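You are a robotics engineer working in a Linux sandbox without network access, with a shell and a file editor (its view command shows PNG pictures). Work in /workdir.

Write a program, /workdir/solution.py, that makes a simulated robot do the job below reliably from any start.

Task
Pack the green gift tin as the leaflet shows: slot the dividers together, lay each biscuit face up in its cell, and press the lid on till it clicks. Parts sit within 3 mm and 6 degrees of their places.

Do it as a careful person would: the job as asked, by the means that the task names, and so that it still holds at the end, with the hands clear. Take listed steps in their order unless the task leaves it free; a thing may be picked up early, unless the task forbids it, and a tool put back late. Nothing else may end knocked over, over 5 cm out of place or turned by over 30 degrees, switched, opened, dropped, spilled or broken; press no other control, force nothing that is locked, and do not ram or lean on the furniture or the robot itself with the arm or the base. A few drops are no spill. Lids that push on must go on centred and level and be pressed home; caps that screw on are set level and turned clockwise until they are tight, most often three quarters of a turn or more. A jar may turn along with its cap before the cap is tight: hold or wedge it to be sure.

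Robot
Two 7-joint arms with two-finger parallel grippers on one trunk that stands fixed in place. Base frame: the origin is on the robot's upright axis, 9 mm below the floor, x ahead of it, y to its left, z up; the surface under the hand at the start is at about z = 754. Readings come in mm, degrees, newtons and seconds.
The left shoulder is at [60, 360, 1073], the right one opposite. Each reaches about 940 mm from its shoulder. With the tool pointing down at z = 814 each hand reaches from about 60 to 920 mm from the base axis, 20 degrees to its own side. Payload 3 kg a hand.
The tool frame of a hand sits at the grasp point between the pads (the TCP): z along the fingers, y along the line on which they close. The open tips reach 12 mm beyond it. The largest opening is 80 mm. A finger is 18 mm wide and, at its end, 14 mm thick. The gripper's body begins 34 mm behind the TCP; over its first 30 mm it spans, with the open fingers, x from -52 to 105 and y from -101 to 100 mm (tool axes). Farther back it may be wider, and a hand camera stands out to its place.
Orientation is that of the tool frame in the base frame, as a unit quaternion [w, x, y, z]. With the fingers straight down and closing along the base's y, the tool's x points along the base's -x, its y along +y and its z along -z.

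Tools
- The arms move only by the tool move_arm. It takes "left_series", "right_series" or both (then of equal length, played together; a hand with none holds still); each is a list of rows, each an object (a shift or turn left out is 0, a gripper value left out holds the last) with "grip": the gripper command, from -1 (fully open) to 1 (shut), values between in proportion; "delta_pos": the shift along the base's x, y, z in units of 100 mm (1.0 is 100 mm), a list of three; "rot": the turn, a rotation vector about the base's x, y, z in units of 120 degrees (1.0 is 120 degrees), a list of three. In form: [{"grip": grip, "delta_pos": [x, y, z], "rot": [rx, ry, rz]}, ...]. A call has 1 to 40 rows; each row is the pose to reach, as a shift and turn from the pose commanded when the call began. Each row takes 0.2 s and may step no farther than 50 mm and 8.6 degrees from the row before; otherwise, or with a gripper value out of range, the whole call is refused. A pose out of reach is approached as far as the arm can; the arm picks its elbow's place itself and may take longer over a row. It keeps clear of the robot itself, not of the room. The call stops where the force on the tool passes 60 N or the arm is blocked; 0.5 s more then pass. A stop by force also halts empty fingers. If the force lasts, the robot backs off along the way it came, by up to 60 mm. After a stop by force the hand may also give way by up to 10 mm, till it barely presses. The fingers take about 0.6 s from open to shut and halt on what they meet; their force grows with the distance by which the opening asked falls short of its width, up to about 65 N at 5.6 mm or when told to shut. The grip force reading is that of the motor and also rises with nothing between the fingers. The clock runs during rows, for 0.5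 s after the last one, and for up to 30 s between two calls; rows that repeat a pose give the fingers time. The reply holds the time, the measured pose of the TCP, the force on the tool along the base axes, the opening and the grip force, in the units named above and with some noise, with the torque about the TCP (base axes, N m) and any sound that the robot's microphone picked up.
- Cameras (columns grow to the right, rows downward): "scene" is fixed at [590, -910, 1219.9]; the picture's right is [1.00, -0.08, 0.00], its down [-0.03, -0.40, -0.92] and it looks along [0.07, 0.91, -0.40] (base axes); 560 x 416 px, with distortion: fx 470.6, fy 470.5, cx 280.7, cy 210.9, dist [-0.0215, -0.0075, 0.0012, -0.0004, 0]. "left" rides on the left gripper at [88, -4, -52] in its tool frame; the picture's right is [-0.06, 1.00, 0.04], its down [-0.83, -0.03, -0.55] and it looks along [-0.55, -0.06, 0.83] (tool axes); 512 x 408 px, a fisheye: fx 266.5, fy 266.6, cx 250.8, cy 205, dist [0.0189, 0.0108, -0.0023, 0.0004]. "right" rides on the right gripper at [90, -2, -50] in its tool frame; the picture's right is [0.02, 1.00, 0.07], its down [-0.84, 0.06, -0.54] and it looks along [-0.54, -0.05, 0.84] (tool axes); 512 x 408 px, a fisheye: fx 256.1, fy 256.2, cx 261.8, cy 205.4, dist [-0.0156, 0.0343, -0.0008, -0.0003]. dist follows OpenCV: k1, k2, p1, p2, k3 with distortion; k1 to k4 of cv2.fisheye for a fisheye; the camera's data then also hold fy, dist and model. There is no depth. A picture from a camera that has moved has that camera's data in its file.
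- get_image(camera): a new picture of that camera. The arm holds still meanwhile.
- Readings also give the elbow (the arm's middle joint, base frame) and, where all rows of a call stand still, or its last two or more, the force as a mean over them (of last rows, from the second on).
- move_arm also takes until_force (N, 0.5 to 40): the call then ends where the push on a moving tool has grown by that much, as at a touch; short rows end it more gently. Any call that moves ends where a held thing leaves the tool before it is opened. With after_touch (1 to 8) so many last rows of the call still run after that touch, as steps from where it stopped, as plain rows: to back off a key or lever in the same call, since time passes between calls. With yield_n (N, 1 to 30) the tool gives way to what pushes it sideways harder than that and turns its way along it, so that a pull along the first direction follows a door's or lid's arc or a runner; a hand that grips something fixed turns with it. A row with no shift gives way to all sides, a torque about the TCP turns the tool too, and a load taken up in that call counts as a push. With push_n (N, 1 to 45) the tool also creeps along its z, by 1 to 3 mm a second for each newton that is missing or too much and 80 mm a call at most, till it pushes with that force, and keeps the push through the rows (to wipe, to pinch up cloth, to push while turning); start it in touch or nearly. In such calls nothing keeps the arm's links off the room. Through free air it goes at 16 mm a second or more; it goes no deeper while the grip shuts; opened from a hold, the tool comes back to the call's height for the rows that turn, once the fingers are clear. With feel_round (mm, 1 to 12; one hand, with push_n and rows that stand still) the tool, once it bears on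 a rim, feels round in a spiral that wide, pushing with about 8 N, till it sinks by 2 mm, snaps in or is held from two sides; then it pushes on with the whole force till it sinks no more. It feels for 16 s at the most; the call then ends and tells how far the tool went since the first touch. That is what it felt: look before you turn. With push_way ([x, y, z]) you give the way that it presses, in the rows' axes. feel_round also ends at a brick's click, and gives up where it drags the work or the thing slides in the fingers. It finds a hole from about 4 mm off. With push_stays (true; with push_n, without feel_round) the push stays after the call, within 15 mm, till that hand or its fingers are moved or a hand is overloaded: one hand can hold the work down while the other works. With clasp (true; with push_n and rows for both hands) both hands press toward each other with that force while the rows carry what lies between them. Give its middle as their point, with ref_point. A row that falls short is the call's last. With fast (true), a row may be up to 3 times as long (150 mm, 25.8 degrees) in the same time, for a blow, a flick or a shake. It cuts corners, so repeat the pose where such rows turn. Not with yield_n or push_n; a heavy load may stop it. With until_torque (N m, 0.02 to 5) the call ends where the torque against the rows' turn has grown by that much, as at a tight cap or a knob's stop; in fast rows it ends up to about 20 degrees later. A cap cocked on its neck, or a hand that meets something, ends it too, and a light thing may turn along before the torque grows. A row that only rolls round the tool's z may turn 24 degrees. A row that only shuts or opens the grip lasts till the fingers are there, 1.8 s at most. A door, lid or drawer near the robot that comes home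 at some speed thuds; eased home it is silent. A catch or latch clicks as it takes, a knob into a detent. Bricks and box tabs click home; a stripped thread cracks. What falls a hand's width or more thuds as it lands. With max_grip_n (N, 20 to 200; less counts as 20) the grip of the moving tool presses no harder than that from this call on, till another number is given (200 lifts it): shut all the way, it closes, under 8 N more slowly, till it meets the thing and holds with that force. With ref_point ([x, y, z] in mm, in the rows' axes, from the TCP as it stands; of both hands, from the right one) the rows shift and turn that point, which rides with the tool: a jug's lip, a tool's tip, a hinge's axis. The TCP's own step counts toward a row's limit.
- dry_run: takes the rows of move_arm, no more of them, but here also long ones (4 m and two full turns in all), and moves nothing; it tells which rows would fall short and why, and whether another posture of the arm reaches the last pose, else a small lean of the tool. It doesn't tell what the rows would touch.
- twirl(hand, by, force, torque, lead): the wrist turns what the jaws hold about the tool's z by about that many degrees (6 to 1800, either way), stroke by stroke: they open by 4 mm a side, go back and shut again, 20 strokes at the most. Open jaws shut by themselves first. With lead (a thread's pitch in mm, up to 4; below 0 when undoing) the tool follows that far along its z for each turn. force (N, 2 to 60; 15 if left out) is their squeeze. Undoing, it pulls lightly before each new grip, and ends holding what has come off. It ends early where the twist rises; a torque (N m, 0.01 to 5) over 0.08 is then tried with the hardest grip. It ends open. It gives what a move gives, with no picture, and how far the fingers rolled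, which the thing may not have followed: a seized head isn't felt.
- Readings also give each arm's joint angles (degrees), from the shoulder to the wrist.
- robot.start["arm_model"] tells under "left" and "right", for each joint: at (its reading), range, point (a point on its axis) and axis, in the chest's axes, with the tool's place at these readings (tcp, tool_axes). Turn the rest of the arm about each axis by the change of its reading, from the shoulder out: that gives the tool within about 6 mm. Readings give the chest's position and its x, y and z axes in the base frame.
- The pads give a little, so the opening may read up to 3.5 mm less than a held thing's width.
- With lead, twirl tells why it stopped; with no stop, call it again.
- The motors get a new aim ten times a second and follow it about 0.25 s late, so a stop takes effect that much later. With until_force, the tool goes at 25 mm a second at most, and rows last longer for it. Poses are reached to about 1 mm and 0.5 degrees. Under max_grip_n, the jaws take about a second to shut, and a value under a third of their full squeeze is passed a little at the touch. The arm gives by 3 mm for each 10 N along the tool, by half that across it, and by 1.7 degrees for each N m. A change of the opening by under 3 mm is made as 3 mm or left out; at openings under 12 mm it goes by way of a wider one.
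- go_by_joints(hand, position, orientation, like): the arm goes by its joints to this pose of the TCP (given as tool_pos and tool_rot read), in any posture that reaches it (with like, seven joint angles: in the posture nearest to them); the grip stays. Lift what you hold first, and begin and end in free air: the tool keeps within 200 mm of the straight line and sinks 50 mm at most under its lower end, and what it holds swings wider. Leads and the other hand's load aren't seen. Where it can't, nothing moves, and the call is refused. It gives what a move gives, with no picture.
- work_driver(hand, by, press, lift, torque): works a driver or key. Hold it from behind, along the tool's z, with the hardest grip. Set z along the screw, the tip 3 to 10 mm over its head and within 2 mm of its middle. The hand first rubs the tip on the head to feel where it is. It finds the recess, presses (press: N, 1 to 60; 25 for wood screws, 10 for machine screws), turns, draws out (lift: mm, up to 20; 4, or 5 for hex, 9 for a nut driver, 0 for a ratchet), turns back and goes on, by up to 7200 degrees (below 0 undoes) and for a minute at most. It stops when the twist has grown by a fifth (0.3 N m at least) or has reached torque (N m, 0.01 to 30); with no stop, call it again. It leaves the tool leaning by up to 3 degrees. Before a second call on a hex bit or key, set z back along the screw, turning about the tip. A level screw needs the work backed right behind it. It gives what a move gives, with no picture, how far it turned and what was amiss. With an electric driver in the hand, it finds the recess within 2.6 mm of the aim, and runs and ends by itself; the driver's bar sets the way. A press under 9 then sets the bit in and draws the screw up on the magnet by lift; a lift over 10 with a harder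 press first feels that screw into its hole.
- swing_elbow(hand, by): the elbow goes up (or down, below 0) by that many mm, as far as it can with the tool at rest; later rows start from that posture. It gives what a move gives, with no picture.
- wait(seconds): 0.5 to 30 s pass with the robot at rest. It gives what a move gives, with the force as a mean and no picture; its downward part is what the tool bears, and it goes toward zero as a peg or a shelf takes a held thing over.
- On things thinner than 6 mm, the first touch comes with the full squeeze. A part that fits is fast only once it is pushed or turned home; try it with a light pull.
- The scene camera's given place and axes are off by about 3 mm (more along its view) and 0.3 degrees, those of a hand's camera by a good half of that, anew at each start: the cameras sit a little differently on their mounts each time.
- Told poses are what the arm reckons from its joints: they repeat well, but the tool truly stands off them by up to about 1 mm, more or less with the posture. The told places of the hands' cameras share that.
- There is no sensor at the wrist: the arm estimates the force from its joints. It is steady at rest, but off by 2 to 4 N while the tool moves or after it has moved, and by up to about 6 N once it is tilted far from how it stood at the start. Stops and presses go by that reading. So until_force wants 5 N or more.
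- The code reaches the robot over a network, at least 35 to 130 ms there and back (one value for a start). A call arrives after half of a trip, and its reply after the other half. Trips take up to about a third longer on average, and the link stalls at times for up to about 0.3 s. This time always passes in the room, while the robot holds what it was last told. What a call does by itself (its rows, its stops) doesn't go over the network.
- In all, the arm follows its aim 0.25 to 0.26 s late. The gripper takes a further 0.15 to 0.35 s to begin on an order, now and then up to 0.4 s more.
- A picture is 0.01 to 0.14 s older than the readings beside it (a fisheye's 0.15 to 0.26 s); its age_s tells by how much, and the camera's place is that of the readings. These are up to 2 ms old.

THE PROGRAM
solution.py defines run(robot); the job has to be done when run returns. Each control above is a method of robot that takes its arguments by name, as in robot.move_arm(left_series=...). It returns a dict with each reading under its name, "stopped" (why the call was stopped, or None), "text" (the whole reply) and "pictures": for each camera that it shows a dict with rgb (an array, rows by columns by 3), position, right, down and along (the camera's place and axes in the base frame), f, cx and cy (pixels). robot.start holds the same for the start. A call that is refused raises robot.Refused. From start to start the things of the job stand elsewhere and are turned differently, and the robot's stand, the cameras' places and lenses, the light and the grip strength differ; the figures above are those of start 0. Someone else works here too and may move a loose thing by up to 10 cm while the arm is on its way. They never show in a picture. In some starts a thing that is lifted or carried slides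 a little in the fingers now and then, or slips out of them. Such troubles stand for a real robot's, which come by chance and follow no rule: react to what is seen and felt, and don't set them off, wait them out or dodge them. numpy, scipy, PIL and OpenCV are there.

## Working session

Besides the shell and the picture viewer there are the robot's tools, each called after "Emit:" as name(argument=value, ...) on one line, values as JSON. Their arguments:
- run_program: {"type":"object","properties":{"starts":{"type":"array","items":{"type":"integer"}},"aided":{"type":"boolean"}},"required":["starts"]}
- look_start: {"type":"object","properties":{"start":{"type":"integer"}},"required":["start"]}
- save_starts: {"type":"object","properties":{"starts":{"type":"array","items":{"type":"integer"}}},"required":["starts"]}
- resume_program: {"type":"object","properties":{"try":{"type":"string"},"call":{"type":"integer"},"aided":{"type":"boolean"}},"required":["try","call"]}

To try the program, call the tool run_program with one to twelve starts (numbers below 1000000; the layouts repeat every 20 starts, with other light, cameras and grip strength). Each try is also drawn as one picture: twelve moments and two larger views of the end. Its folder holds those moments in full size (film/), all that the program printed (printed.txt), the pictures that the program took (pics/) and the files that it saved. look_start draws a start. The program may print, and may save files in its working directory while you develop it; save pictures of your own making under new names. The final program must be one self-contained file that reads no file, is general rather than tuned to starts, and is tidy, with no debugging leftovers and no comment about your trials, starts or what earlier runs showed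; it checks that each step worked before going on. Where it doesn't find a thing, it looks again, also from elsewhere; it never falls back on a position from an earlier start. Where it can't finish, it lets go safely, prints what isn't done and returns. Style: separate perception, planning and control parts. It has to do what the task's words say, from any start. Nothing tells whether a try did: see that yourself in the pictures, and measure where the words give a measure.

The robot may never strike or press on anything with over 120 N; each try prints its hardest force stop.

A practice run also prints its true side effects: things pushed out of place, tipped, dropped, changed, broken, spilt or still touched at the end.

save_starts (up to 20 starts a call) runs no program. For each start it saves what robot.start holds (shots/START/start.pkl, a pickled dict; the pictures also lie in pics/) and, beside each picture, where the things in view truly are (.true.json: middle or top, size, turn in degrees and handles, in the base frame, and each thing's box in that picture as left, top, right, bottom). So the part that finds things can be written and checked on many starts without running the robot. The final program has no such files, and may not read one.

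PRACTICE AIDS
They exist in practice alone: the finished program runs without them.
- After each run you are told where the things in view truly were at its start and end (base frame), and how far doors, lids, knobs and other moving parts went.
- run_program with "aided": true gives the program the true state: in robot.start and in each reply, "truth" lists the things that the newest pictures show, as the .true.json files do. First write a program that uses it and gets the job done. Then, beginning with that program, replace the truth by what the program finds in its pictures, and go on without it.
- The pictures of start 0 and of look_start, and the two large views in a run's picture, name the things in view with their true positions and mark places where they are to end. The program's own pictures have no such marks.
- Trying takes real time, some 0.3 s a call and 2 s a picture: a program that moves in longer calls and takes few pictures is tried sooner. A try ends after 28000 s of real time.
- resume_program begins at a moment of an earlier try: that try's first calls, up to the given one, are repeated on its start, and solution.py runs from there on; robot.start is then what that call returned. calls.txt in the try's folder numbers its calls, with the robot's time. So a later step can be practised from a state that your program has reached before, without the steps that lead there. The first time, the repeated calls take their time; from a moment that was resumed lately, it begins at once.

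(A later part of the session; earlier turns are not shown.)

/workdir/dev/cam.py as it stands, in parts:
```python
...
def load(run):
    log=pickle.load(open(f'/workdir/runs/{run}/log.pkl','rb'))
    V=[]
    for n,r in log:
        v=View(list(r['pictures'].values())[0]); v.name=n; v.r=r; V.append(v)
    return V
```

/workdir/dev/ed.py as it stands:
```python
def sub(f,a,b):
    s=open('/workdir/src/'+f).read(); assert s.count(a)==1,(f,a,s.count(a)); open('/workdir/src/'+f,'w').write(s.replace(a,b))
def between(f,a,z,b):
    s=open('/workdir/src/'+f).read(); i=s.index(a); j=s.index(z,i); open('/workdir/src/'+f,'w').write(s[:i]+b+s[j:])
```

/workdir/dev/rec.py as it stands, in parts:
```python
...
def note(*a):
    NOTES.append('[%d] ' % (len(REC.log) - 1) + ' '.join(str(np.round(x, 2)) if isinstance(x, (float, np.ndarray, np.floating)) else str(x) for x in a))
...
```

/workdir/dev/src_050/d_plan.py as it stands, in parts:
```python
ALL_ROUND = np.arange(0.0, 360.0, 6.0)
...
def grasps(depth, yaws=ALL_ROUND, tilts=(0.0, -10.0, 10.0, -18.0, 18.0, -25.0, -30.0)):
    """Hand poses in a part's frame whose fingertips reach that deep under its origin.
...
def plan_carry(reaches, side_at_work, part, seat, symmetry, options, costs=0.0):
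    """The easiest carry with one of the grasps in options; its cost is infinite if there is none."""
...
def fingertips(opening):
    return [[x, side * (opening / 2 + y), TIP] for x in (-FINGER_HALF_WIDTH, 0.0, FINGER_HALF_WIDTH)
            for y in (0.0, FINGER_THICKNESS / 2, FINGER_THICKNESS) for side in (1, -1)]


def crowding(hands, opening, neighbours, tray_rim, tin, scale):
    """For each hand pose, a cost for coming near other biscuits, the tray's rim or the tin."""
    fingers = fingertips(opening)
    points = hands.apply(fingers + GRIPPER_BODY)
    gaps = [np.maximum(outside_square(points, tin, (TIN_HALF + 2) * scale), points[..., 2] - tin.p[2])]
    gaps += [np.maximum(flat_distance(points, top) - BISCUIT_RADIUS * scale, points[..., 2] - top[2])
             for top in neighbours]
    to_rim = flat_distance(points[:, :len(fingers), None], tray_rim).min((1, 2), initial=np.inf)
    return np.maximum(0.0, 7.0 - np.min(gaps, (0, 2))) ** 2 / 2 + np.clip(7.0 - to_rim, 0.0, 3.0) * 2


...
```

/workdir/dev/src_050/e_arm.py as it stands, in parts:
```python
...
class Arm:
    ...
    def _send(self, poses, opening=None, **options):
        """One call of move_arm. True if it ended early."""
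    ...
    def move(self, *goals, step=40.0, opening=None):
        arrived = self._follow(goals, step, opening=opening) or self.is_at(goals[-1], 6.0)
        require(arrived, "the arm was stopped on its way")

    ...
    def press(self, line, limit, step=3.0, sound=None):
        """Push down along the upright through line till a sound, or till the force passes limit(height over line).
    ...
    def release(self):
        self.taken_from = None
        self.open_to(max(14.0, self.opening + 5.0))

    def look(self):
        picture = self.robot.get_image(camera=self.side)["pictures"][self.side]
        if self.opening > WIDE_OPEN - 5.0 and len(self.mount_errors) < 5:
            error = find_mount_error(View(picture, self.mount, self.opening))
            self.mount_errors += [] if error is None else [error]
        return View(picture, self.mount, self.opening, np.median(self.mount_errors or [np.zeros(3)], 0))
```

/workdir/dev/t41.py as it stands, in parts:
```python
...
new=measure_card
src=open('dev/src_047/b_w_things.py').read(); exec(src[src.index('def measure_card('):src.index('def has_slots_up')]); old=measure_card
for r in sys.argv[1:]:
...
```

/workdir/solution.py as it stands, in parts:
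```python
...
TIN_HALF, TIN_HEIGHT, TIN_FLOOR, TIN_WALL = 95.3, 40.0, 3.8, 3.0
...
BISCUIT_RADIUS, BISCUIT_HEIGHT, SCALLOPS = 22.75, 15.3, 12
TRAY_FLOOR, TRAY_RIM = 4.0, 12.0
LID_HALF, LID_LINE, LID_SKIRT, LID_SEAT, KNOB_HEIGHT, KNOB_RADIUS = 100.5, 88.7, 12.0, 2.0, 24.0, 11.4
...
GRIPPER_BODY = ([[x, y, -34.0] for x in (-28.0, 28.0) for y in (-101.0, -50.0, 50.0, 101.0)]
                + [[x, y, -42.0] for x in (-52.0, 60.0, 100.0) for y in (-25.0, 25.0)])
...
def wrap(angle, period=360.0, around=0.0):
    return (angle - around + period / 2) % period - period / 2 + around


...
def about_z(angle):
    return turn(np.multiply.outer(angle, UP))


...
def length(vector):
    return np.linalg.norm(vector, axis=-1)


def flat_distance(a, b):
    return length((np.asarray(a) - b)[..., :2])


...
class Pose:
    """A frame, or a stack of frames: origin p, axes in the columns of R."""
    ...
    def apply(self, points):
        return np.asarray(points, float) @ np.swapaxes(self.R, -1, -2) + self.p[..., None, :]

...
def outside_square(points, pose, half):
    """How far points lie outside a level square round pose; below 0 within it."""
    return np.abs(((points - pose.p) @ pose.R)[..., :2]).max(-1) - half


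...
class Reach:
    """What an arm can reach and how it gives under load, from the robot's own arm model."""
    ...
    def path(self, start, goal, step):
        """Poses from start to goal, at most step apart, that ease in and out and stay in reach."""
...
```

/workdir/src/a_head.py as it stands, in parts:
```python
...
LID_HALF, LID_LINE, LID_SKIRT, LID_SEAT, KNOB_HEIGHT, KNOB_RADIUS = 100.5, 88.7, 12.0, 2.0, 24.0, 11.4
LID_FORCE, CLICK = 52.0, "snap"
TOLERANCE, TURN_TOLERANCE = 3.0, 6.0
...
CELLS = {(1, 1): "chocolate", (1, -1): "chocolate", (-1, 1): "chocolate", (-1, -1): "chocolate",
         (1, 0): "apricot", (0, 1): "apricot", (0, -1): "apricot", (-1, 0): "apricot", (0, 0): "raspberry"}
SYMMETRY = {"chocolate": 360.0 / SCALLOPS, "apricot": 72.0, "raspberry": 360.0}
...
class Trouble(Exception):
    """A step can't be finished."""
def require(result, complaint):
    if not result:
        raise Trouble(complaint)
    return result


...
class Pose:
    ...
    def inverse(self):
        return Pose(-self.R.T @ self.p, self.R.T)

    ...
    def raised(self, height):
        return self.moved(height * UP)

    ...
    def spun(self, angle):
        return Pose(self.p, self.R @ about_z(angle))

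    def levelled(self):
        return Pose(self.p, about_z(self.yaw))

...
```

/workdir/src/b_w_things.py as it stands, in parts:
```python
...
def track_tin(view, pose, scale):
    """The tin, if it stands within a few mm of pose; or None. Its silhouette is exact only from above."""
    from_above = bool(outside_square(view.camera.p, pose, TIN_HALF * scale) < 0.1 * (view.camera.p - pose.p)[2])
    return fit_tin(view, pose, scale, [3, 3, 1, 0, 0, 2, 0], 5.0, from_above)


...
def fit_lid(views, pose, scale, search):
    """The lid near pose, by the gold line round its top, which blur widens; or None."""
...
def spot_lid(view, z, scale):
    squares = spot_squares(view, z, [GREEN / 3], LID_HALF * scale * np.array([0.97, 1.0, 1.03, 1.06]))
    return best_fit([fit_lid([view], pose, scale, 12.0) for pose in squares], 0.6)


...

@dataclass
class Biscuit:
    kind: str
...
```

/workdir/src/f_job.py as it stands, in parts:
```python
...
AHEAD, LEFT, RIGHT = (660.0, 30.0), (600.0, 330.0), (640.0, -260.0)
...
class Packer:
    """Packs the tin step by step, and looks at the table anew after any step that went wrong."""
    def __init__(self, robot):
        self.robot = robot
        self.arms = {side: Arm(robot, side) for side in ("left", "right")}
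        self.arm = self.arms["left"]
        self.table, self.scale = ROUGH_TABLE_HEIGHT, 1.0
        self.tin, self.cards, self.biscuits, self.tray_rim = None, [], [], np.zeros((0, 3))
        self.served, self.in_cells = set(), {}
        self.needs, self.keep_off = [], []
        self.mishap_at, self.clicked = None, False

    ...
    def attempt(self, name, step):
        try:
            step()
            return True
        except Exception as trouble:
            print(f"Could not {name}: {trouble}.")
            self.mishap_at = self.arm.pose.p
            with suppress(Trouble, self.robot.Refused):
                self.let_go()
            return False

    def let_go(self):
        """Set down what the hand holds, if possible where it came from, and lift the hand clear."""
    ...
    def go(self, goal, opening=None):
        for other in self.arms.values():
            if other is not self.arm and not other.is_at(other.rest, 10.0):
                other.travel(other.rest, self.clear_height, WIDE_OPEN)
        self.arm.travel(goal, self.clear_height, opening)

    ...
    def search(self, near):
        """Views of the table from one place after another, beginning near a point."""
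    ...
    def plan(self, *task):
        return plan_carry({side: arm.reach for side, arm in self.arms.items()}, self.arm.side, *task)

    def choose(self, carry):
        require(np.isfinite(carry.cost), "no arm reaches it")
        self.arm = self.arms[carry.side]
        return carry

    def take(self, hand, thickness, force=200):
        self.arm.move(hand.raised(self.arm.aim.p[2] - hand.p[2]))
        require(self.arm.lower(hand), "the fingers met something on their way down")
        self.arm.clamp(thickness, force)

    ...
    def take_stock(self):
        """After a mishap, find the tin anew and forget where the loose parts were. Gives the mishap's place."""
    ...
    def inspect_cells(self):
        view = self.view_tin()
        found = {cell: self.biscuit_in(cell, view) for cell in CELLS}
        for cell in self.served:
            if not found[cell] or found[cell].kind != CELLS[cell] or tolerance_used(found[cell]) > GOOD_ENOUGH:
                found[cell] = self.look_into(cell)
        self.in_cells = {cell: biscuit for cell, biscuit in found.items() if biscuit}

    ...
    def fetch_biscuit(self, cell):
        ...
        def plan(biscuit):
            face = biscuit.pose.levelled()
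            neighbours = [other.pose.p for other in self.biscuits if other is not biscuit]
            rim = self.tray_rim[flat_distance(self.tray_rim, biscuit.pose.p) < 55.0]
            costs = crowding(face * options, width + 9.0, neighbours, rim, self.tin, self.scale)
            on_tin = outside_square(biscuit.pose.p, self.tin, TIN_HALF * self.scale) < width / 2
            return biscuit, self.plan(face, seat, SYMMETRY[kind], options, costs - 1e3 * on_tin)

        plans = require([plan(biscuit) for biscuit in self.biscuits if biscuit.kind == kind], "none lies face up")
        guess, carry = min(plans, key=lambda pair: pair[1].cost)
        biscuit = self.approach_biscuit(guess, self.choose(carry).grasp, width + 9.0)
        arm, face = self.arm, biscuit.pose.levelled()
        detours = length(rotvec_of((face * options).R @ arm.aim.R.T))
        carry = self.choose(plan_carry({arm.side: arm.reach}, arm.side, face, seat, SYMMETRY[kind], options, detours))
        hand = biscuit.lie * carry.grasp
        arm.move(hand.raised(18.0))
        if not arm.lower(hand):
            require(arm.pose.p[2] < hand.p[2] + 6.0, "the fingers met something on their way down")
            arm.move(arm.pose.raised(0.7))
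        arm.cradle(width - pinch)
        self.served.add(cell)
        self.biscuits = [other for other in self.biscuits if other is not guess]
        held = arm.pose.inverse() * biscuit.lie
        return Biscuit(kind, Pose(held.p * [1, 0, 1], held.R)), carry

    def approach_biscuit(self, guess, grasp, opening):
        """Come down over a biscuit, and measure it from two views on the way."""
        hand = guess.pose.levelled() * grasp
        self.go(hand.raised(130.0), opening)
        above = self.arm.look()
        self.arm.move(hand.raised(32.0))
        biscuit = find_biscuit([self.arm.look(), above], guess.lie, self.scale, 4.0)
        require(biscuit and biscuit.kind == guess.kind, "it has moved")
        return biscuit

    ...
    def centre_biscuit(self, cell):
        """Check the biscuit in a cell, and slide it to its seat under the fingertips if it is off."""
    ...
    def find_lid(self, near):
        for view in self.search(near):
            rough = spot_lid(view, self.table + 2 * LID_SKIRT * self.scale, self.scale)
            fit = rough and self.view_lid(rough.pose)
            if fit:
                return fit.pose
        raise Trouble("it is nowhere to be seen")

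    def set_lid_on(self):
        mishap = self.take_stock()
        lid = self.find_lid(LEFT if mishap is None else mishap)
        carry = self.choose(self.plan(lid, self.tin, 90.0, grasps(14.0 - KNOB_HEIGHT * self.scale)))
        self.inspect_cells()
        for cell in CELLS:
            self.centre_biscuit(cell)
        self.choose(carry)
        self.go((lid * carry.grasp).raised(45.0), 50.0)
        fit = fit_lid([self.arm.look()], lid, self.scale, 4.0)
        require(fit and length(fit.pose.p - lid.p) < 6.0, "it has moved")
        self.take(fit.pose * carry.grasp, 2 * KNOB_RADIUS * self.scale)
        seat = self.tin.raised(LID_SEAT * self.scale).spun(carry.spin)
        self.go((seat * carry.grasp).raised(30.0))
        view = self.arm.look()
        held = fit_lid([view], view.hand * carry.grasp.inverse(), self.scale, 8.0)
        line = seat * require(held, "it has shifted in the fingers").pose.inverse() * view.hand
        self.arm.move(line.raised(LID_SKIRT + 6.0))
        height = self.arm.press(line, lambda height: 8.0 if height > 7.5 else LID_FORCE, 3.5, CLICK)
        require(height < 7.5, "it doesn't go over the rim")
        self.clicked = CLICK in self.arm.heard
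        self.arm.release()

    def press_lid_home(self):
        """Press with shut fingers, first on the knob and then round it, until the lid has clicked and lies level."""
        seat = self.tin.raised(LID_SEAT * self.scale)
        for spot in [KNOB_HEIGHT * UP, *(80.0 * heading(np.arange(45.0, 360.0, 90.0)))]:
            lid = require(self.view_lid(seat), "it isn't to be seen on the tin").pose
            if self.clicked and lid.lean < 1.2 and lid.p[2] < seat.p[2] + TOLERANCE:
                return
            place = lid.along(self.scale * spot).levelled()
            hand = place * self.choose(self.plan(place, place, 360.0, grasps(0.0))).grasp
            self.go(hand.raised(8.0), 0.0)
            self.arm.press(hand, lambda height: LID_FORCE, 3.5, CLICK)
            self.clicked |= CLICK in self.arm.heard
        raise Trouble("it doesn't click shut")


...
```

```bash
cd /workdir && cat runs/052_start614/printed.txt; sed -n 170,215p runs/052_start614/calls.txt | cut -c1-200; cat dev/ex31.py dev/ex32.py dev/rec.py dev/ed.py
```

```text
Could not lay the chocolate biscuit in cell (1, 1): it left the fingers.
Could not lay the chocolate biscuit in cell (1, 1): the fingers met something on their way down.
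Could not lay the chocolate biscuit in cell (1, 1): the fingers met something on their way down.
Could not lay the chocolate biscuit in cell (1, 1): the fingers met something on their way down.
Not done: lay the chocolate biscuit in cell (1, 1); lay the chocolate biscuit in cell (1, -1); lay the chocolate biscuit in cell (-1, 1); lay the chocolate biscuit in cell (-1, -1); lay the apricot biscuit in cell (1, 0); lay the apricot biscuit in cell (0, 1); lay the apricot biscuit in cell (0, -1); lay the apricot biscuit in cell (-1, 0); lay the raspberry biscuit in cell (0, 0); set the lid on; press the lid home.
170 245.0 s get_image
171 246.6 s move_arm
172 246.7 s get_image
173 247.8 s move_arm
174 249.6 s move_arm
175 251.4 s move_arm
176 252.7 s move_arm
177 254.6 s move_arm
178 255.6 s move_arm
179 260.4 s move_arm
180 260.4 s get_image
181 267.6 s move_arm
182 267.7 s get_image
183 272.0 s move_arm
184 272.0 s get_image
185 276.3 s move_arm
186 276.4 s get_image
187 280.8 s move_arm
188 284.8 s move_arm
189 284.9 s get_image
190 286.3 s move_arm
191 286.4 s get_image
192 296.6 s move_arm
193 301.4 s move_arm
194 301.5 s get_image
195 303.1 s move_arm
196 303.2 s get_image
197 305.1 s move_arm
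198 306.6 s move_arm
199 307.9 s move_arm
200 312.5 s move_arm
201 313.5 s move_arm
202 313.6 s get_image
203 320.8 s move_arm
204 320.8 s get_image
205 325.1 s move_arm
206 326.1 s move_arm
207 326.2 s get_image
208 330.4 s move_arm
209 330.6 s get_image
210 335.1 s move_arm
211 336.1 s move_arm
212 339.9 s move_arm
213 340.8 s move_arm
214 340.9 s get_image
215 342.4 s move_arm

def run(robot):
    r=robot.get_image(camera='left'); r2=robot.get_image(camera='right'); w=robot.wait(seconds=.5)
    robot.start={**ARM,**w,'pictures':{**r['pictures'],**r2['pictures']}}
    P=Packer(robot); A=P.arm=P.arms['left']; P.table=741.2; P.scale=1.048
    card=Pose(np.array([670.66,184.1,764.]),turn([-86.28,-36.136,18.21]))
    x,n=card.R[:,0],-card.R[:,1]
    tips=card.p+45*x-6*n
    hands=[Pose(tips+TIP*n,np.array([s*x,np.cross(-n,s*x),-n]).T) for s in (1,-1)]
    hand=min(hands,key=lambda h:A.reach.cost(h)); print([A.reach.cost(h) for h in hands])
    P.go(hand.along([0,0,-40.]),42.); A.look(); print(A.lower(hand))
    def T(): return [(t['centre'],t['yaw'],t['foot_top_z']) for t in REC.log[-1][2]['truth'] if 'card' in t['name']][:2]
    A.open_to(32*1.048-2.0,20); print(A.opening,A.squeeze,A.heard,T())
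    A.move(A.aim.raised(100),step=10.); A.look(); print(A.opening,A.squeeze,A.heard,T())
    A.open_to(20.,20); print(A.opening,A.squeeze,A.heard,T()); A.look()
    robot.wait(seconds=3); print(T())

# forced drops of cards
_rng=np.random.default_rng(); _ic=Packer.insert_card; _done=set()
def _ins(s,number,carry):
    if number not in _done:
        _done.add(number); A=s.arm; A.move(A.aim.raised(20),step=8.); A.move(A.aim.raised(s.clear_height-A.aim.p[2]))
        g=(card_seat(s.tin,s.scale,number).spun(carry.spin)*carry.grasp); g=g.raised(s.clear_height-g.p[2])
        for o in s.arms.values():
            if o is not A and not o.is_at(o.rest,10.): o.travel(o.rest,s.clear_height,80.)
        P=A.reach.path(A.aim,g,40.); k=_rng.integers(2,len(P)); note('DROP at',k,len(P))
        A._send(P[:k]); A.taken_from=None; A._send(P[k:k+3],12.); raise Trouble('forced drop')
    return _ic(s,number,carry)
Packer.insert_card=_ins
def run(robot):
    P=Packer(robot)
    steps=[("find",P.find_tin),("prep",P.prepare)]+[(f"div {n}",partial(P.slot_card,n)) for n in range(4)]
    for name,step in steps:
        if not any(P.attempt(name,step) for _ in range(3)): print('FAILED',name); return
    print('ok')

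# ---- development recorder (not part of the final program)
import pickle as _pickle, sys as _sys, time as _time
_run = run
class _Rec:
    def __init__(s, robot):
        s._r = robot; s.start = robot.start; s.Refused = robot.Refused; s.log = [('start', {}, robot.start, '')]; s.truth = {}
    def __getattr__(s, n):
        f = getattr(s._r, n)
        def call(**kw):
            fr = _sys._getframe(1); names = []
            while fr and fr.f_code.co_name not in ('run', 'attempt'): names.append(fr.f_code.co_name); fr = fr.f_back
            r = f(**kw); s.log.append((n, kw, r, '<'.join(names)))
            if n in ('swing_elbow', 'go_by_joints'): note(n, kw['hand'], [l[2][kw['hand'] + '_joint angles'][:3] for l in s.log if 'time_s' in l[2] and 'left_elbow' in l[2]][-2:])
            if r.get('stopped') or r.get('heard') or 'out of reach' in r.get('text', ''):
                note('!!', '<'.join(names[1:]), r.get('stopped'), r.get('heard'), [str(r[k])[:120] for k in r if 'reach' in k])
            return r
        return call
NOTES = []
def note(*a):
    NOTES.append('[%d] ' % (len(REC.log) - 1) + ' '.join(str(np.round(x, 2)) if isinstance(x, (float, np.ndarray, np.floating)) else str(x) for x in a))
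def _true(name, p):
    c = [t for t in REC.log[-1][2].get('truth') or [] if name in t['name']]
    return min(c, key=lambda t: length(t['centre'] - p)) if c else None
def _after(cls, name):
    def deco(g):
        f = getattr(cls, name)
        def w(self, *a, **k):
            r = f(self, *a, **k); g(self, r, *a, **k); return r
        setattr(cls, name, w)
    return deco
@_after(Packer, 'attempt')
def _(s, r, name, step): note('STEP', name, r, 't', [l[2]['time_s'] for l in REC.log if 'time_s' in l[2]][-1])
@_after(Packer, 'find_tin')
def _(s, r):
    t = _true('green gift', s.tin.p); note('tin', s.tin.p, s.tin.yaw, '%.4f' % s.scale, s.table, t and (t['centre'], t['yaw'], round(t['size'][0] / 194, 3), t['foot_top_z']))
@_after(Packer, 'prepare')
def _(s, r): note('prepared', s.tin.p, s.tin.yaw, len(s.cards), len(s.biscuits), len(s.tray_rim))
@_after(Packer, 'find_biscuits')
def _(s, r, near): note('biscuits', [(b.kind[0], *np.round(b.pose.p - s.table * UP).astype(int).tolist(), int(b.pose.lean)) for b in s.biscuits])
@_after(Packer, 'is_seated')
def _(s, r, card, n): note('seated', r, card and (card_seat(s.tin, s.scale, n).inverse() * card).apply(np.array([[93., 0, 0], [-93, 0, 0]])).ravel())
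@_after(Packer, 'inspect_cells')
def _(s, r):
    o = []
    for c, b in s.in_cells.items():
        d, a = misplacement(b); o.append('%s%.1f/%.0f' % (b.kind[0], length(d), a))
        t, T = _true('biscuit', b.pose.p), _true('green gift', s.tin.p)
        if t and T:
            psi = wrap(T['yaw'], 90, s.tin.yaw); o[-1] += '(%.1f/%.0f)' % (flat_distance(t['centre'], biscuit_seat(Pose(np.array(T['centre']), about_z(psi)), T['size'][0] / 194, c).p), wrap(psi - t['yaw'], SYMMETRY[b.kind]))
    note('cells', *o)
@_after(Packer, 'look_into')
def _(s, r, c): note('look_into', c, *(misplacement(r) if r else [None]))
@_after(Packer, 'view_lid')
def _(s, r, g): note('lid', *([r.pose.p - s.tin.p, wrap(r.pose.yaw - s.tin.yaw, 90), r.pose.lean, r.support] if r else [None]))
@_after(Arm, 'press')
def _(s, r, line, *a):
    L = []
    for l in REC.log[-2::-1]:
        if not l[3].startswith('_send<press'): break
        L.append('%.1f:%.0f' % (l[2][s.side + '_tool_pos'][2] - line.p[2], l[2][s.side + '_wrist_force'][2]))
    note('press', s.pose.p - line.p, *L[::-1])
@_after(Arm, 'cradle')
def _(s, r, w): note('cradle', s.side, 'over ask', s.opening - w, s.squeeze, 'lean', s.pose.lean)
@_after(Arm, 'clamp')
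def _(s, r, *a): note('clamp', s.side, s.opening, 'lean', s.pose.lean)
_lower = Arm.lower
def _lw(s, goal):
    e0 = s.pose.p - s.aim.p; r = _lower(s, goal); note('lower', _sys._getframe(1).f_code.co_name, s.side, e0, s.pose.p - goal.p, wrap(s.pose.yaw - goal.yaw)); return r
Arm.lower = _lw
_thb = track_held_biscuit
def track_held_biscuit(view, held, scale):
    r = _thb(view, held, scale); d = held.pose.inverse() * r; note('held', held.kind, held.pose.p, d.p, rotvec_of(d.R)); return r
@_after(Packer, 'find_fallen_card')
def _(s, r, **k):
    note('FALLEN', *([r.p, r.yaw, r.lean] if r else [None]), [(t['centre'], t['yaw'], t['foot_top_z']) for t in REC.log[-1][2].get('truth') or [] if 'card' in t['name']])
@_after(Arm, 'rub')
def _(s, r, *a): note('RUB', *a)
def run(robot):
    global REC
    REC = _Rec(robot); t = _time.process_time()
    try: _run(REC)
    finally:
        note('cpu', _time.process_time() - t)
        _pickle.dump(REC.log, open('rec.pkl', 'wb'))
        open('notes.txt', 'w').write('\n'.join(NOTES) + '\n')
def sub(f,a,b):
    s=open('/workdir/src/'+f).read(); assert s.count(a)==1,(f,a,s.count(a)); open('/workdir/src/'+f,'w').write(s.replace(a,b))
def between(f,a,z,b):
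    s=open('/workdir/src/'+f).read(); i=s.index(a); j=s.index(z,i); open('/workdir/src/'+f,'w').write(s[:i]+b+s[j:])
```

```bash
cd /workdir && tail -22 runs/052_start614/notes.txt | cut -c1-330; grep -h "biscuits" runs/05[12]_*/notes.txt | python3 -c "
import sys,re,collections
c=collections.Counter()
for l in sys.stdin:
    for t in eval(l[l.index('biscuits')+8:]): c[t[-1]]+=1
print(sorted(c.items()))"
```

```text
[175] cradle left over ask 1.97 6.5 lean 0.26
[177] !! <genexpr><_follow<move<travel<go<deliver_biscuit<lay_biscuit stopped in row 6 (left hand): the held thing left the tool; the commanded pose is now the measured one None []
[178] STEP lay the chocolate biscuit in cell (1, 1) False t 255.6
[186] look_into (1, 1) None
[186] cells
[191] biscuits [('a', 696, -404, 17, 2), ('a', 590, -381, 17, 2), ('c', 727, -179, 19, 1), ('c', 615, -112, 24, 19), ('c', 617, -277, 18, 1), ('a', 638, -210, 18, 1), ('a', 520, -271, 18, 0), ('c', 531, -348, 18, 1), ('r', 726, -289, 18, 0)]
[198] !! <genexpr><_follow<lower<_lw<fetch_biscuit<lay_biscuit stopped in row 4 (left hand): the force on the tool changed by as much as was asked; the commanded pose now lies on the row's line, as far along as the tool got None []
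[198] lower fetch_biscuit left [ 0.    0.38 -0.61] [ 0.3  -0.32 12.89] 0.01
[199] STEP lay the chocolate biscuit in cell (1, 1) False t 307.9
[209] look_into (1, 1) None
[209] cells
[216] biscuits [('a', 695, -403, 19, 2), ('c', 727, -179, 19, 2), ('c', 617, -277, 20, 1), ('a', 590, -380, 20, 2), ('a', 638, -209, 20, 1), ('c', 615, -112, 25, 22), ('a', 520, -271, 19, 0), ('c', 531, -348, 19, 1), ('r', 726, -288, 19, 1)]
[223] !! <genexpr><_follow<lower<_lw<fetch_biscuit<lay_biscuit stopped in row 4 (left hand): the force on the tool changed by as much as was asked; the commanded pose now lies on the row's line, as far along as the tool got None []
[223] lower fetch_biscuit left [0.13 0.34 0.82] [ 0.03  0.44 12.42] 0.19
[224] STEP lay the chocolate biscuit in cell (1, 1) False t 364.2
[232] look_into (1, 1) None
[232] cells
[237] biscuits [('a', 695, -403, 19, 2), ('c', 727, -179, 19, 1), ('a', 590, -380, 19, 2), ('c', 615, -113, 25, 22), ('c', 617, -277, 19, 1), ('a', 638, -210, 18, 1), ('c', 531, -349, 18, 1), ('a', 520, -271, 19, 1), ('r', 726, -289, 18, 0)]
[244] !! <genexpr><_follow<lower<_lw<fetch_biscuit<lay_biscuit stopped in row 5 (left hand): the force on the tool changed by as much as was asked; the commanded pose now lies on the row's line, as far along as the tool got None []
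[244] lower fetch_biscuit left [0.79 0.19 1.34] [ 0.69  0.49 11.24] -0.11
[245] STEP lay the chocolate biscuit in cell (1, 1) False t 416.6
[245] cpu 40.43
[(0, 119), (1, 121), (2, 48), (3, 12), (4, 7), (6, 1), (16, 1), (19, 1), (22, 2)]
```

```bash
cd /workdir && diff <(cat dev/src_050/f_job.py) src/f_job.py; python3 - <<'E'
exec(open('dev/ed.py').read())
sub('f_job.py','''            face = biscuit.pose.levelled()
            neighbours =''','''            neighbours =''')
sub('f_job.py','costs = crowding(face * options,','costs = crowding(biscuit.lie * options,')
sub('f_job.py','return biscuit, self.plan(face, seat, SYMMETRY[kind], options, costs - 1e3 * on_tin)','return biscuit, self.plan(biscuit.lie, seat, SYMMETRY[kind], options, costs - 1e3 * on_tin)')
sub('f_job.py','arm, face = self.arm, biscuit.pose.levelled()','arm, face = self.arm, biscuit.lie')
sub('f_job.py','hand = biscuit.lie * carry.grasp','hand = face * carry.grasp')
sub('f_job.py','held = arm.pose.inverse() * biscuit.lie','held = arm.pose.inverse() * face')
sub('f_job.py','hand = guess.pose.levelled() * grasp','hand = guess.lie * grasp')
E
sed -n '/def fetch_biscuit/,/def centre_biscuit/p' src/f_job.py
```

```text
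    def fetch_biscuit(self, cell):
        """Pick up the handiest biscuit for a cell. Gives it as it lies in the hand's frame, and its carry."""
        width, kind = 2 * BISCUIT_RADIUS * self.scale, CELLS[cell]
        spacing, pinch = HOLDS[kind]
        seat, options = biscuit_seat(self.tin, self.scale, cell), grasps(11.0 * self.scale, np.arange(0, 360, spacing))

        def plan(biscuit):
            neighbours = [other.pose.p for other in self.biscuits if other is not biscuit]
            rim = self.tray_rim[flat_distance(self.tray_rim, biscuit.pose.p) < 55.0]
            costs = crowding(biscuit.lie * options, width + 9.0, neighbours, rim, self.tin, self.scale)
            on_tin = outside_square(biscuit.pose.p, self.tin, TIN_HALF * self.scale) < width / 2
            return biscuit, self.plan(biscuit.lie, seat, SYMMETRY[kind], options, costs - 1e3 * on_tin)

        plans = require([plan(biscuit) for biscuit in self.biscuits if biscuit.kind == kind], "none lies face up")
        guess, carry = min(plans, key=lambda pair: pair[1].cost)
        biscuit = self.approach_biscuit(guess, self.choose(carry).grasp, width + 9.0)
        arm, face = self.arm, biscuit.lie
        detours = length(rotvec_of((face * options).R @ arm.aim.R.T))
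        carry = self.choose(plan_carry({arm.side: arm.reach}, arm.side, face, seat, SYMMETRY[kind], options, detours))
        hand = face * carry.grasp
        arm.move(hand.raised(18.0))
        if not arm.lower(hand):
            require(arm.pose.p[2] < hand.p[2] + 6.0, "the fingers met something on their way down")
            arm.move(arm.pose.raised(0.7))
        arm.cradle(width - pinch)
        self.served.add(cell)
        self.biscuits = [other for other in self.biscuits if other is not guess]
        held = arm.pose.inverse() * face
        return Biscuit(kind, Pose(held.p * [1, 0, 1], held.R)), carry

    def approach_biscuit(self, guess, grasp, opening):
        """Come down over a biscuit, and measure it from two views on the way."""
        hand = guess.lie * grasp
        self.go(hand.raised(130.0), opening)
        above = self.arm.look()
        self.arm.move(hand.raised(32.0))
        biscuit = find_biscuit([self.arm.look(), above], guess.lie, self.scale, 4.0)
        require(biscuit and biscuit.kind == guess.kind, "it has moved")
        return biscuit

    def deliver_biscuit(self, held, carry, cell):
        """Lower a biscuit into its cell as far as the fingers can go, and let go of it."""
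        def release_pose(hand, face):
            goal = delivering(hand, face, biscuit_seat(self.tin, self.scale, cell).spun(carry.spin))
            return goal.raised(self.tin.p[2] + 3.0 - goal.apply(fingertips(self.arm.opening))[:, 2].min())

        self.go(release_pose(carry.grasp, carry.grasp * held.pose).raised(40.0))
        view = self.arm.look()
        face = carry.grasp * track_held_biscuit(view, held, self.scale)
        if not self.tin_is_in(view):
            self.view_tin()
            self.go(release_pose(carry.grasp, face).raised(40.0))
        goal = release_pose(carry.grasp, face)
        self.arm.move(goal.raised(10.0))
        require(self.arm.lower(goal), "something is in the way over the cell")
        self.arm.release()

    def centre_biscuit(self, cell):
```

```bash
cd /workdir && python3 - <<'E'
exec(open('dev/ed.py').read())
sub('d_plan.py','''    """For each hand pose, a cost for coming near other biscuits, the tray's rim or the tin."""
    fingers = fingertips(opening)
    points = hands.apply(fingers + GRIPPER_BODY)
    gaps = [np.maximum(outside_square(points, tin, (TIN_HALF + 2) * scale), points[..., 2] - tin.p[2])]
    gaps += [np.maximum(flat_distance(points, top) - BISCUIT_RADIUS * scale, points[..., 2] - top[2])
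             for top in neighbours]
    to_rim = flat_distance(points[:, :len(fingers), None], tray_rim).min((1, 2), initial=np.inf)
    return np.maximum(0.0, 7.0 - np.min(gaps, (0, 2))) ** 2 / 2 + np.clip(7.0 - to_rim, 0.0, 3.0) * 2
''','''    """For each hand pose, a cost for coming near other biscuits, the tray or the tin."""
    tips, body = hands.apply(fingertips(opening)), hands.apply(GRIPPER_BODY)
    points = np.hstack([tips, body])
    gaps = [np.maximum(outside_square(points, tin, (TIN_HALF + 2) * scale), points[..., 2] - tin.p[2]),
            body[..., 2] - tin.p[2] + (TIN_HEIGHT - TRAY_RIM) * scale]
    gaps += [np.maximum(flat_distance(points, top) - BISCUIT_RADIUS * scale, points[..., 2] - top[2])
             for top in neighbours]
    to_rim = flat_distance(tips[:, :, None], tray_rim).min((1, 2), initial=np.inf)
    return np.maximum(0.0, 7.0 - np.hstack(gaps).min(1)) ** 2 / 2 + np.clip(7.0 - to_rim, 0.0, 3.0) * 2


def repetition(hands, failures):
    """For each hand pose, a cost for setting the fingers as they stood at one of the failures."""
    return sum(20.0 * (length(hands.p - failure.p) < 25.0) * (np.abs(wrap(hands.yaw - failure.yaw, 180.0)) < 25.0)
               for failure in failures)
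''')
sub('f_job.py','''            costs = crowding(biscuit.lie * options, width + 9.0, neighbours, rim, self.tin, self.scale)
''','''            costs = crowding(biscuit.lie * options, width + 9.0, neighbours, rim, self.tin, self.scale)
            costs += repetition(biscuit.lie * options, self.failures)
''')
sub('f_job.py','self.mishap_at, self.clicked = None, False','self.mishap_at, self.failures, self.clicked = None, [], False')
sub('f_job.py','''            self.mishap_at = self.arm.pose.p
''','''            self.mishap_at = self.arm.pose.p
            self.failures.append(self.arm.pose)
''')
E
./build.sh; cat dev/armmodel.py | cut -c1-200 | head -5; cat > dev/t50.py <<'E'
import sys,glob,pickle,re; sys.path.insert(0,'/workdir')
from solution import *
for d in sorted(glob.glob('runs/05[12]_*')):
    N=open(d+'/notes.txt').read()
    m=re.search(r'prepared \[(.*?)\] (\S+)',N); l=re.search(r'\] lid \[(.*?)\] (\S+)',N); s=re.search(r'\] tin \[.*?\] \S+ (\S+)',N)
    if not l: continue
    st=pickle.load(open(d+'/rec.pkl','rb'))[0][2]
    tin=Pose(np.array(m[1].split(),float),about_z(float(m[2]))); lid=Pose(tin.p+np.array(l[1].split(),float),about_z(float(m[2])+float(l[2]))); sc=float(s[1])
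    R={k:Reach(st,k) for k in('left','right')}
    o=[]
    for t in (0,-10,10,-18,18,-25,-30):
        c=plan_carry(R,'left',lid,tin,90.,grasps(14-KNOB_HEIGHT*sc,ALL_ROUND,(float(t),))); o.append('%d:%s%.1f'%(t,c.side[0],c.cost))
    print(d[5:],lid.p[:2].round(),tin.p[:2].round(),*o)
E
python3 dev/t50.py
```

```text
1580 solution.py

ARM={'arm_model': {'left': {'at': [4.58, -23.32, 4.48, 155.19, 2.25, 47.98, 6.9], 'range': [[-164.0, 164.0], [-99.0, 99.0], [-164.0, 164.0], [6.0, 174.0], [-164.0, 164.0], [-33.0, 179.0], [-209.0, 119
051_start600 [841. 408.] [750.  32.] 0:l1.2 -10:l6.6 10:l4.5 -18:l9.7 18:l7.2 -25:l12.2 -30:l13.9
051_start601 [703. 243.] [636. -18.] 0:l0.9 -10:l4.2 10:l4.3 -18:l6.8 18:l7.0 -25:l9.2 -30:l10.9
051_start602 [780. 520.] [607. 167.] 0:l0.5 -10:l3.8 10:l3.9 -18:l7.2 18:l6.6 -25:l9.9 -30:l11.7
051_start603 [815. 365.] [663. -47.] 0:l0.5 -10:l4.5 10:l3.9 -18:l8.0 18:l6.6 -25:l10.6 -30:l12.5
051_start604 [820. 585.] [688. 137.] 0:l6.9 -10:l6.2 10:l4.3 -18:l8.6 18:l7.0 -25:l10.8 -30:l12.4
051_start605 [905. 330.] [716. -23.] 0:linf -10:linf 10:linf -18:l14.2 18:l10.0 -25:l12.5 -30:l13.8
051_start606 [706. 253.] [661. -14.] 0:l0.7 -10:l4.0 10:l4.1 -18:l6.7 18:l6.8 -25:l9.2 -30:l11.2
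051_start607 [624. 486.] [558. 169.] 0:l0.5 -10:l3.8 10:l3.8 -18:l6.4 18:l6.5 -25:l8.8 -30:l10.4
051_start608 [719. 442.] [674.   2.] 0:l0.9 -10:l4.2 10:l4.3 -18:l6.9 18:l7.0 -25:l9.2 -30:l11.1
051_start609 [660. 359.] [718.  81.] 0:l1.0 -10:l4.3 10:l4.3 -18:l6.9 18:l7.1 -25:l9.3 -30:l11.3
051_start610 [779. 425.] [727.  86.] 0:l1.1 -10:l4.5 10:l4.5 -18:l7.2 18:l7.2 -25:l11.1 -30:l12.9
051_start611 [822. 455.] [661.  91.] 0:l0.4 -10:l5.6 10:l3.8 -18:l8.4 18:l6.5 -25:l10.7 -30:l12.3
052_start612 [661. 510.] [636. 195.] 0:l0.4 -10:l3.8 10:l3.8 -18:l6.4 18:l6.5 -25:l8.7 -30:l10.4
052_start613 [761. 343.] [601. -67.] 0:l0.6 -10:l3.9 10:l3.9 -18:l6.5 18:l6.6 -25:l9.4 -30:l11.7
052_start615 [724. 297.] [640. -51.] 0:l1.1 -10:l4.4 10:l4.5 -18:l7.1 18:l7.2 -25:l9.6 -30:l11.3
052_start616 [842. 397.] [622.  94.] 0:l1.0 -10:l6.0 10:l3.9 -18:l8.6 18:l6.6 -25:l11.0 -30:l12.6
052_start617 [716. 479.] [684. 144.] 0:l0.3 -10:l3.6 10:l3.7 -18:l6.3 18:l6.3 -25:l8.6 -30:l10.4
052_start618 [864. 212.] [ 647. -126.] 0:linf -10:l8.8 10:l4.6 -18:l10.1 18:l6.8 -25:l12.6 -30:l14.2
052_start619 [755. 274.] [708. -38.] 0:l0.8 -10:l4.9 10:l4.2 -18:l7.7 18:l6.9 -25:l10.9 -30:l12.7
052_start624 [822. 583.] [689. 138.] 0:l8.0 -10:l6.2 10:l4.3 -18:l8.6 18:l7.0 -25:l10.9 -30:l12.5
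052_start637 [720. 479.] [684. 143.] 0:l0.3 -10:l3.6 10:l3.6 -18:l6.3 18:l6.3 -25:l8.6 -30:l10.8
052_start645 [897. 331.] [716. -23.] 0:linf -10:linf 10:linf -18:l11.2 18:l7.2 -25:l12.2 -30:l13.6
052_start660 [843. 408.] [744.  27.] 0:l1.7 -10:l6.4 10:l4.5 -18:l9.6 18:l7.2 -25:l12.1 -30:l13.9
```

```bash
cd /workdir && for d in runs/05[12]_* runs/04[6-9]_*; do if grep -q "STEP set the lid" $d/notes.txt 2>/dev/null; then echo $d $(grep clamp $d/notes.txt | tail -1 | cut -d' ' -f2-) $(grep -A1 clamp $d/notes.txt | tail -1 | cut -d']' -f3- | cut -c1-150); fi; done; tail -22 runs/052_start618/notes.txt | cut -c1-200; cat dev/t42.py
```

```text
runs/051_start600 clamp left 22.3 lean 9.4
runs/051_start601 clamp left 21.4 lean 0.32
runs/051_start602 clamp left 22.8 lean 4.51
runs/051_start603 clamp left 22.8 lean 5.2
runs/051_start604 clamp left 24.0 lean 6.03
runs/051_start605 clamp left 23.8 lean 20.87
runs/051_start606 clamp left 23.0 lean 0.34
runs/051_start607 clamp left 21.8 lean 0.0
runs/051_start608 clamp left 21.4 lean 4.29
runs/051_start609 clamp left 20.6 lean 0.36
runs/051_start610 clamp left 22.6 lean 5.6
runs/051_start611 clamp left 21.8 lean 4.06
runs/052_start612 clamp left 21.2 lean 0.47
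runs/052_start613 clamp left 23.4 lean 4.61
runs/052_start615 clamp left 23.8 lean 6.03
runs/052_start616 clamp left 21.6 lean 6.59
runs/052_start617 clamp left 22.1 lean 5.44
runs/052_start618 clamp left 24.0 lean 13.67 15.0:-2 12.0:-0 8.5:1 6.4:4 6.4:8 6.4:14 6.5:18 6.5:23 6.5:28 6.4:33 6.4:38 6.4:44 6.3:48 6.1:53
runs/052_start619 clamp left 21.4 lean 5.84
runs/052_start624 clamp left 24.3 lean 5.52
runs/052_start637 clamp left 22.3 lean 5.34
runs/052_start645 clamp left 24.2 lean 20.29
runs/052_start660 clamp left 22.4 lean 4.68
runs/046_start406 clamp left 23.0 lean 0.32
runs/046_start407 clamp left 22.0 lean 0.36
runs/046_start408 clamp left 21.4 lean 4.23
runs/046_start411 clamp left 21.8 lean 4.36
runs/046_start413 clamp left 23.0 lean 4.16
runs/046_start414 clamp left 24.1 lean 0.23
runs/046_start415 clamp left 23.9 lean 5.89
runs/046_start416 clamp left 21.0 lean 6.63
runs/046_start418 clamp left 22.9 lean 13.85
runs/046_start419 clamp left 21.4 lean 5.49
runs/047_start410 clamp left 23.2 lean 5.59
runs/047_start413 clamp left 23.0 lean 4.66
runs/047_start414 clamp left 24.1 lean 0.41
runs/047_start424 clamp left 23.7 lean 5.76
runs/047_start429 clamp left 20.8 lean 0.51
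runs/047_start430 clamp left 22.8 lean 5.55
runs/047_start437 clamp left 22.3 lean 5.39
[391] cells c1.0/-3 c2.1/3 c1.4/-0 c0.2/-2 a2.3/0 a0.5/0 a1.0/-1 a0.9/0 r1.3/-0
[405] RUB [ 1.81 -1.44  0.  ] 0.24
[408] cells c0.6/-4 c2.2/1 c1.2/-2 c0.3/-2 a0.2/0 a0.6/0 a0.9/-1 a0.9/0 r1.0/1
[413] lower take left [0.59 0.28 0.49] [ 0.49 -0.02  0.52] 0.13
[414] clamp left 24.0 lean 13.67
[433] press [-0.14  0.76  6.23] 15.0:-2 12.0:-0 8.5:1 6.4:4 6.4:8 6.4:14 6.5:18 6.5:23 6.5:28 6.4:33 6.4:38 6.4:44 6.3:48 6.1:53
[434] STEP set the lid on True t 659.4
[439] lid [-3.31  0.35  8.17] 0.8 2.95 1.0
[454] press [ 1.38 -0.75 -0.51] 4.5:-1 1.6:-0 -0.8:2 -0.8:7 -0.9:11 -0.9:18 -1.0:23 -1.0:28 -1.0:33 -0.7:39 -0.8:43 -0.8:50 -0.8:54
[459] lid [-2.49 -0.27  7.98] 0.69 2.8 1.0
[474] press [ 3.08 -1.57  1.35] 4.8:-1 1.7:-1 1.0:3 0.9:8 0.8:14 0.7:18 0.7:24 0.6:28 0.6:34 0.5:38 0.4:44 0.5:48 0.4:55
[479] lid [-1.57 -1.42  8.08] 0.43 2.84 1.0
[493] press [ 2.37 -2.04  0.9 ] 4.8:-1 1.6:-2 0.3:2 0.1:10 0.1:14 -0.1:22 -0.1:28 -0.2:34 -0.2:39 -0.2:45 -0.3:50 -0.3:55
[498] lid [ 0.16 -2.5   8.27] 0.34 2.81 1.0
[514] press [ 1.96 -1.62 -1.39] 5.0:-0 1.4:0 -0.3:3 -1.0:7 -2.0:11 -2.2:15 -2.4:22 -2.5:26 -2.7:32 -2.7:36 -2.8:42 -2.8:48 -2.9:52 -2.8:59
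[519] lid [ 2.05 -3.18  4.21] 0.29 0.27 1.0
[527] !! press<w<press_lid_home None snap []
[528] press [ 0.74  1.1  -1.7 ] 4.2:1 0.5:1 -0.7:6 -0.9:10 -1.5:16 -1.9:22
[529] STEP press the lid home False t 773.3
[533] lid [ 2.85 -3.32  2.91] 0.39 0.35 1.0
[533] STEP press the lid home True t 779.7
[533] cpu 31.39
exec(open('dev/data.py').read())
for r in sys.argv[1:]:
    N=open(f'runs/{r}/notes.txt').read().split('\n'); sc=float([l for l in N if '] tin' in l][0].split(']')[2].split()[1])
    S=[s for s in shots(r) if s.stack=='look<set_lid_on' and s.opening<40]
    if not S: continue
    s=S[-1]; v=V(s); yaw=float([l for l in N if '] prepared' in l][0].split(']')[2].split()[0])
    T=[x for x in shots(r) if 'view_tin<inspect' in x.stack][-1]; vt=V(T); z=float([l for l in N if '] tin' in l][0].split('[')[2].split(']')[0].split()[2]); tin=spot_tin(vt,z,[sc])[0].pose
    G=grasps(14-KNOB_HEIGHT*sc); seat=Pose(tin.p,about_z(wrap(tin.yaw,90))).raised(2*sc+30)
    c=min(((length(rotvec_of((seat.spun(a)*G).R@v.hand.R.T)),a) for a in (0,90,180,270)),key=lambda c:c[0].min()); g=G[c[0].argmin()]
    guess=v.hand*g.inverse(); f=fit_lid([v],guess,sc,8.)
    fs=best_fit([fit_lid([v],guess*Pose(dz*UP,turn([a,b,0])),sc,8.) for a,b,dz in ((0,0,0),(2.5,0,0),(-2.5,0,0),(0,2.5,0),(0,-2.5,0),(0,0,3),(0,0,-3))],.5)
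    d=lambda f:(round(f.support,2),(guess.inverse()*f.pose).p.round(1),rotvec_of((guess.inverse()*f.pose).R).round(1))
    P=[l for l in N if '] press' in l and int(l[1:l.index(']')])>s.i][0].split(']')[2].split()
    print(r[1:3],r[9:],int(g.lean),*d(f),'|',*d(fs),*P[3:5],*P[-3:])
```

```bash
cd /workdir && sed -i 's/print(r\[1:3\],r\[9:\],int(g.lean),\*d(f),.|.,\*d(fs),/print(r[1:3],r[9:],int(g.lean*np.sign(-g.R[2,0])+.5*np.sign(-g.R[2,0])),*d(f),/' dev/t42.py && python3 dev/t42.py 046_start418 052_start618 051_start605 052_start645 051_start604 052_start624 051_start600 052_start660 051_start603 052_start616
```

```text
46 418 18 0.75 [ 2.7 -3.1 -0.7] [ 0.4 -1.  -0.3] 4.0:1 3.0:4 2.8:9 2.7:15 1.6:18
52 618 18 0.8 [-0.2  0.6 -0.5] [0.2 0.2 0.1] 6.4:4 6.4:8 6.4:44 6.3:48 6.1:53
51 605 -25 1.0 [ 0.1 -0.1  0.1] [0.1 0.2 0.1] 4.0:-0 3.0:4 2.7:29 2.5:36 1.6:41
52 645 -25 1.0 [-0.8 -0.2 -0.7] [-0.  -0.3 -0.4] 3.9:0 2.5:5 2.5:5 2.2:10 1.4:13
51 604 10 0.99 [-0.3  0.1  0.6] [-0.  -0.4  0.2] 4.0:-2 2.9:3 2.6:25 2.6:32 1.6:35
52 624 10 0.98 [ 0.3 -0.2 -0.3] [ 0.1 -0.1 -0.3] 3.3:-0 1.7:1 1.6:7 1.5:12 0.5:18
51 600 10 1.0 [ 0.1 -0.5 -0.3] [-0.3  0.1 -0.2] 3.6:-1 1.6:1 1.4:22 1.3:26 0.4:28
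52 660 0 0.97 [ 0.1 -0.3  0.1] [-0.2  0.1  0.2] 3.8:0 3.0:5 3.0:5 2.9:10 2.0:13
51 603 0 1.0 [-0.2  0.1  0.1] [-0.   0.1  0.1] 3.7:-3 2.6:0 2.6:0 2.4:5 1.5:9
52 616 10 0.95 [ 0.8 -0.  -0.2] [0.1 0.1 0.1] 3.8:-2 1.5:2 -6.4:22 -6.5:31 -7.5:35
```

```bash
cd /workdir && grep -H "left the" runs/*/printed.txt | sed 's/runs.//;s/.printed.txt//' | cut -c1-100 | awk -F'_' '!s[$2]++'
```

```text
042_start217:Could not lay the apricot biscuit in cell (-1, 0): it left the fingers.
045_start205:Could not lay the apricot biscuit in cell (1, 0): it left the fingers.
045_start205:Could not set the lid on: it left the fingers.
045_start217:Could not lay the apricot biscuit in cell (1, 0): it left the fingers.
046_start404:Could not lay the chocolate biscuit in cell (-1, -1): it left the fingers.
046_start404:Could not lay the apricot biscuit in cell (1, 0): it left the fingers.
047_start404:Could not slot in divider 2: it left the fingers.
047_start410:Could not lay the chocolate biscuit in cell (1, 1): it left the fingers.
051_start602:Could not slot in divider 3: it left the fingers.
051_start610:Could not slot in divider 2: it left the fingers.
052_start614:Could not lay the chocolate biscuit in cell (1, 1): it left the fingers.
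052_start660:Could not lay the apricot biscuit in cell (0, -1): it left the fingers.
```

```bash
cd /workdir && python3 - <<'E'
exec(open('dev/ed.py').read())
between('f_job.py','    def set_lid_on(self):','    def press_lid_home','''    def take_lid(self, lid, carry):
        self.go((lid * self.choose(carry).grasp).raised(45.0), 50.0)
        fit = fit_lid([self.arm.look()], lid, self.scale, 4.0)
        require(fit and length(fit.pose.p - lid.p) < 6.0, "it has moved")
        self.take(fit.pose * carry.grasp, 2 * KNOB_RADIUS * self.scale)
        self.lid_came_from = self.lid_came_from or fit.pose

    def uncover_tin(self):
        """If the lid has fallen onto the tin, take it back to where it came from."""
        lid = self.find_lid(self.mishap_at)
        if flat_distance(lid.p, self.tin.p) < 2.3 * LID_HALF * self.scale:
            carry = self.plan(lid, self.lid_came_from, 90.0, knob_grasps(self.scale))
            self.take_lid(lid, carry)
            self.arm.taken_from = self.lid_came_from.spun(carry.spin) * carry.grasp
            self.let_go()
            self.mishap_at = self.lid_came_from.p

    def set_lid_on(self):
        if self.lid_came_from:
            self.uncover_tin()
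        mishap = self.take_stock()
        lid = self.find_lid(LEFT if mishap is None else mishap)
        carry = self.choose(self.plan(lid, self.tin, 90.0, knob_grasps(self.scale)))
        self.inspect_cells()
        for cell in CELLS:
            self.centre_biscuit(cell)
        self.take_lid(lid, carry)
        seat = self.tin.raised(LID_SEAT * self.scale).spun(carry.spin)
        self.go((seat * carry.grasp).raised(30.0))
        view = self.arm.look()
        held = fit_lid([view], view.hand * carry.grasp.inverse(), self.scale, 8.0)
        line = seat * require(held, "it has shifted in the fingers").pose.inverse() * view.hand
        self.arm.move(line.raised(LID_SKIRT + 6.0))
        height = self.arm.press(line, lambda height: 8.0 if height > LID_CATCH else LID_FORCE, 3.5, CLICK)
        require(height < LID_CATCH, "it doesn't go over the rim")
        self.clicked = CLICK in self.arm.heard
        self.arm.release()

''')
sub('a_head.py','LID_FORCE, CLICK = 52.0, "snap"','LID_CATCH, LID_FORCE, CLICK = 5.0, 52.0, "snap"')
sub('f_job.py','        self.mishap_at, self.failures, self.clicked = None, [], False\n','        self.mishap_at, self.failures = None, []\n        self.lid_came_from, self.clicked = None, False\n')
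sub('d_plan.py','''@dataclass
class Carry:''','''def knob_grasps(scale):
    """Grasps of the lid in which the camera stays high enough to see how it is held."""
    return grasps(14.0 - KNOB_HEIGHT * scale, ALL_ROUND, (0.0, -10.0, 10.0, -18.0, -25.0, -30.0))


@dataclass
class Carry:''')
sub('b_w_things.py','np.array([0.97, 1.0, 1.03, 1.06])','np.arange(0.97, 1.1, 0.03)')
sub('b_w_things.py','''Its silhouette is exact only from above."""
    from_above = bool(outside_square(view.camera.p, pose, TIN_HALF * scale) < 0.1 * (view.camera.p - pose.p)[2])
''','''Its silhouette is exact only from well above."""
    from_above = bool(outside_square(view.camera.p, pose, TIN_HALF * scale) < 20.0 and view.camera.p[2] > pose.p[2] + 180)
''')
E
cat > dev/ex33.py <<'E'

# forced drops of the lid
_tl=Packer.take_lid; _shares=[]
def _take(s,lid,carry):
    import sys
    _tl(s,lid,carry)
    if _shares and sys._getframe(1).f_code.co_name=='set_lid_on':
        t=_shares.pop(); A=s.arm; A.move(A.aim.raised(s.clear_height-A.aim.p[2]))
        g=s.tin.spun(carry.spin)*carry.grasp; g=g.raised(s.clear_height-g.p[2])
        P=A.reach.path(A.aim,g,25.); k=max(1,int(t*len(P))); note('DROP at',k,len(P))
        A._send(P[:k]); A.taken_from=None; A._send(P[k:k+1]*3,40.); raise Trouble('forced drop')
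Packer.take_lid=_take
Packer.centre_biscuit=lambda s,c:None
def run(robot):
    rng=np.random.default_rng(); _shares.extend(rng.permutation([rng.uniform(.15,.4),rng.uniform(.4,.65),rng.uniform(.65,.9)]))
    P=Packer(robot)
    for name,step in [("find",P.find_tin),("lid",P.set_lid_on),("press",P.press_lid_home)]:
        if not any(P.attempt(name,step) for _ in range(6)): print('FAILED',name); return
    print('ok')
E
./build.sh dev/ex33.py dev/rec.py; for d in runs/05[12]_*; do grep -B1 "STEP set the lid" $d/notes.txt | head -1 | cut -d']' -f3 | tr ' ' '\n' | awk -F: '$2>7{print $1; exit}'; done | tr '\n' ' '
```

```text
1706 solution.py
1.5 1.6 2.0 1.5 2.8 2.9 2.5 2.7 1.0 1.9 2.1 2.2 2.5 2.5 0.9 1.4 1.5 6.4 1.7 1.5 1.6 2.2 2.9 
```

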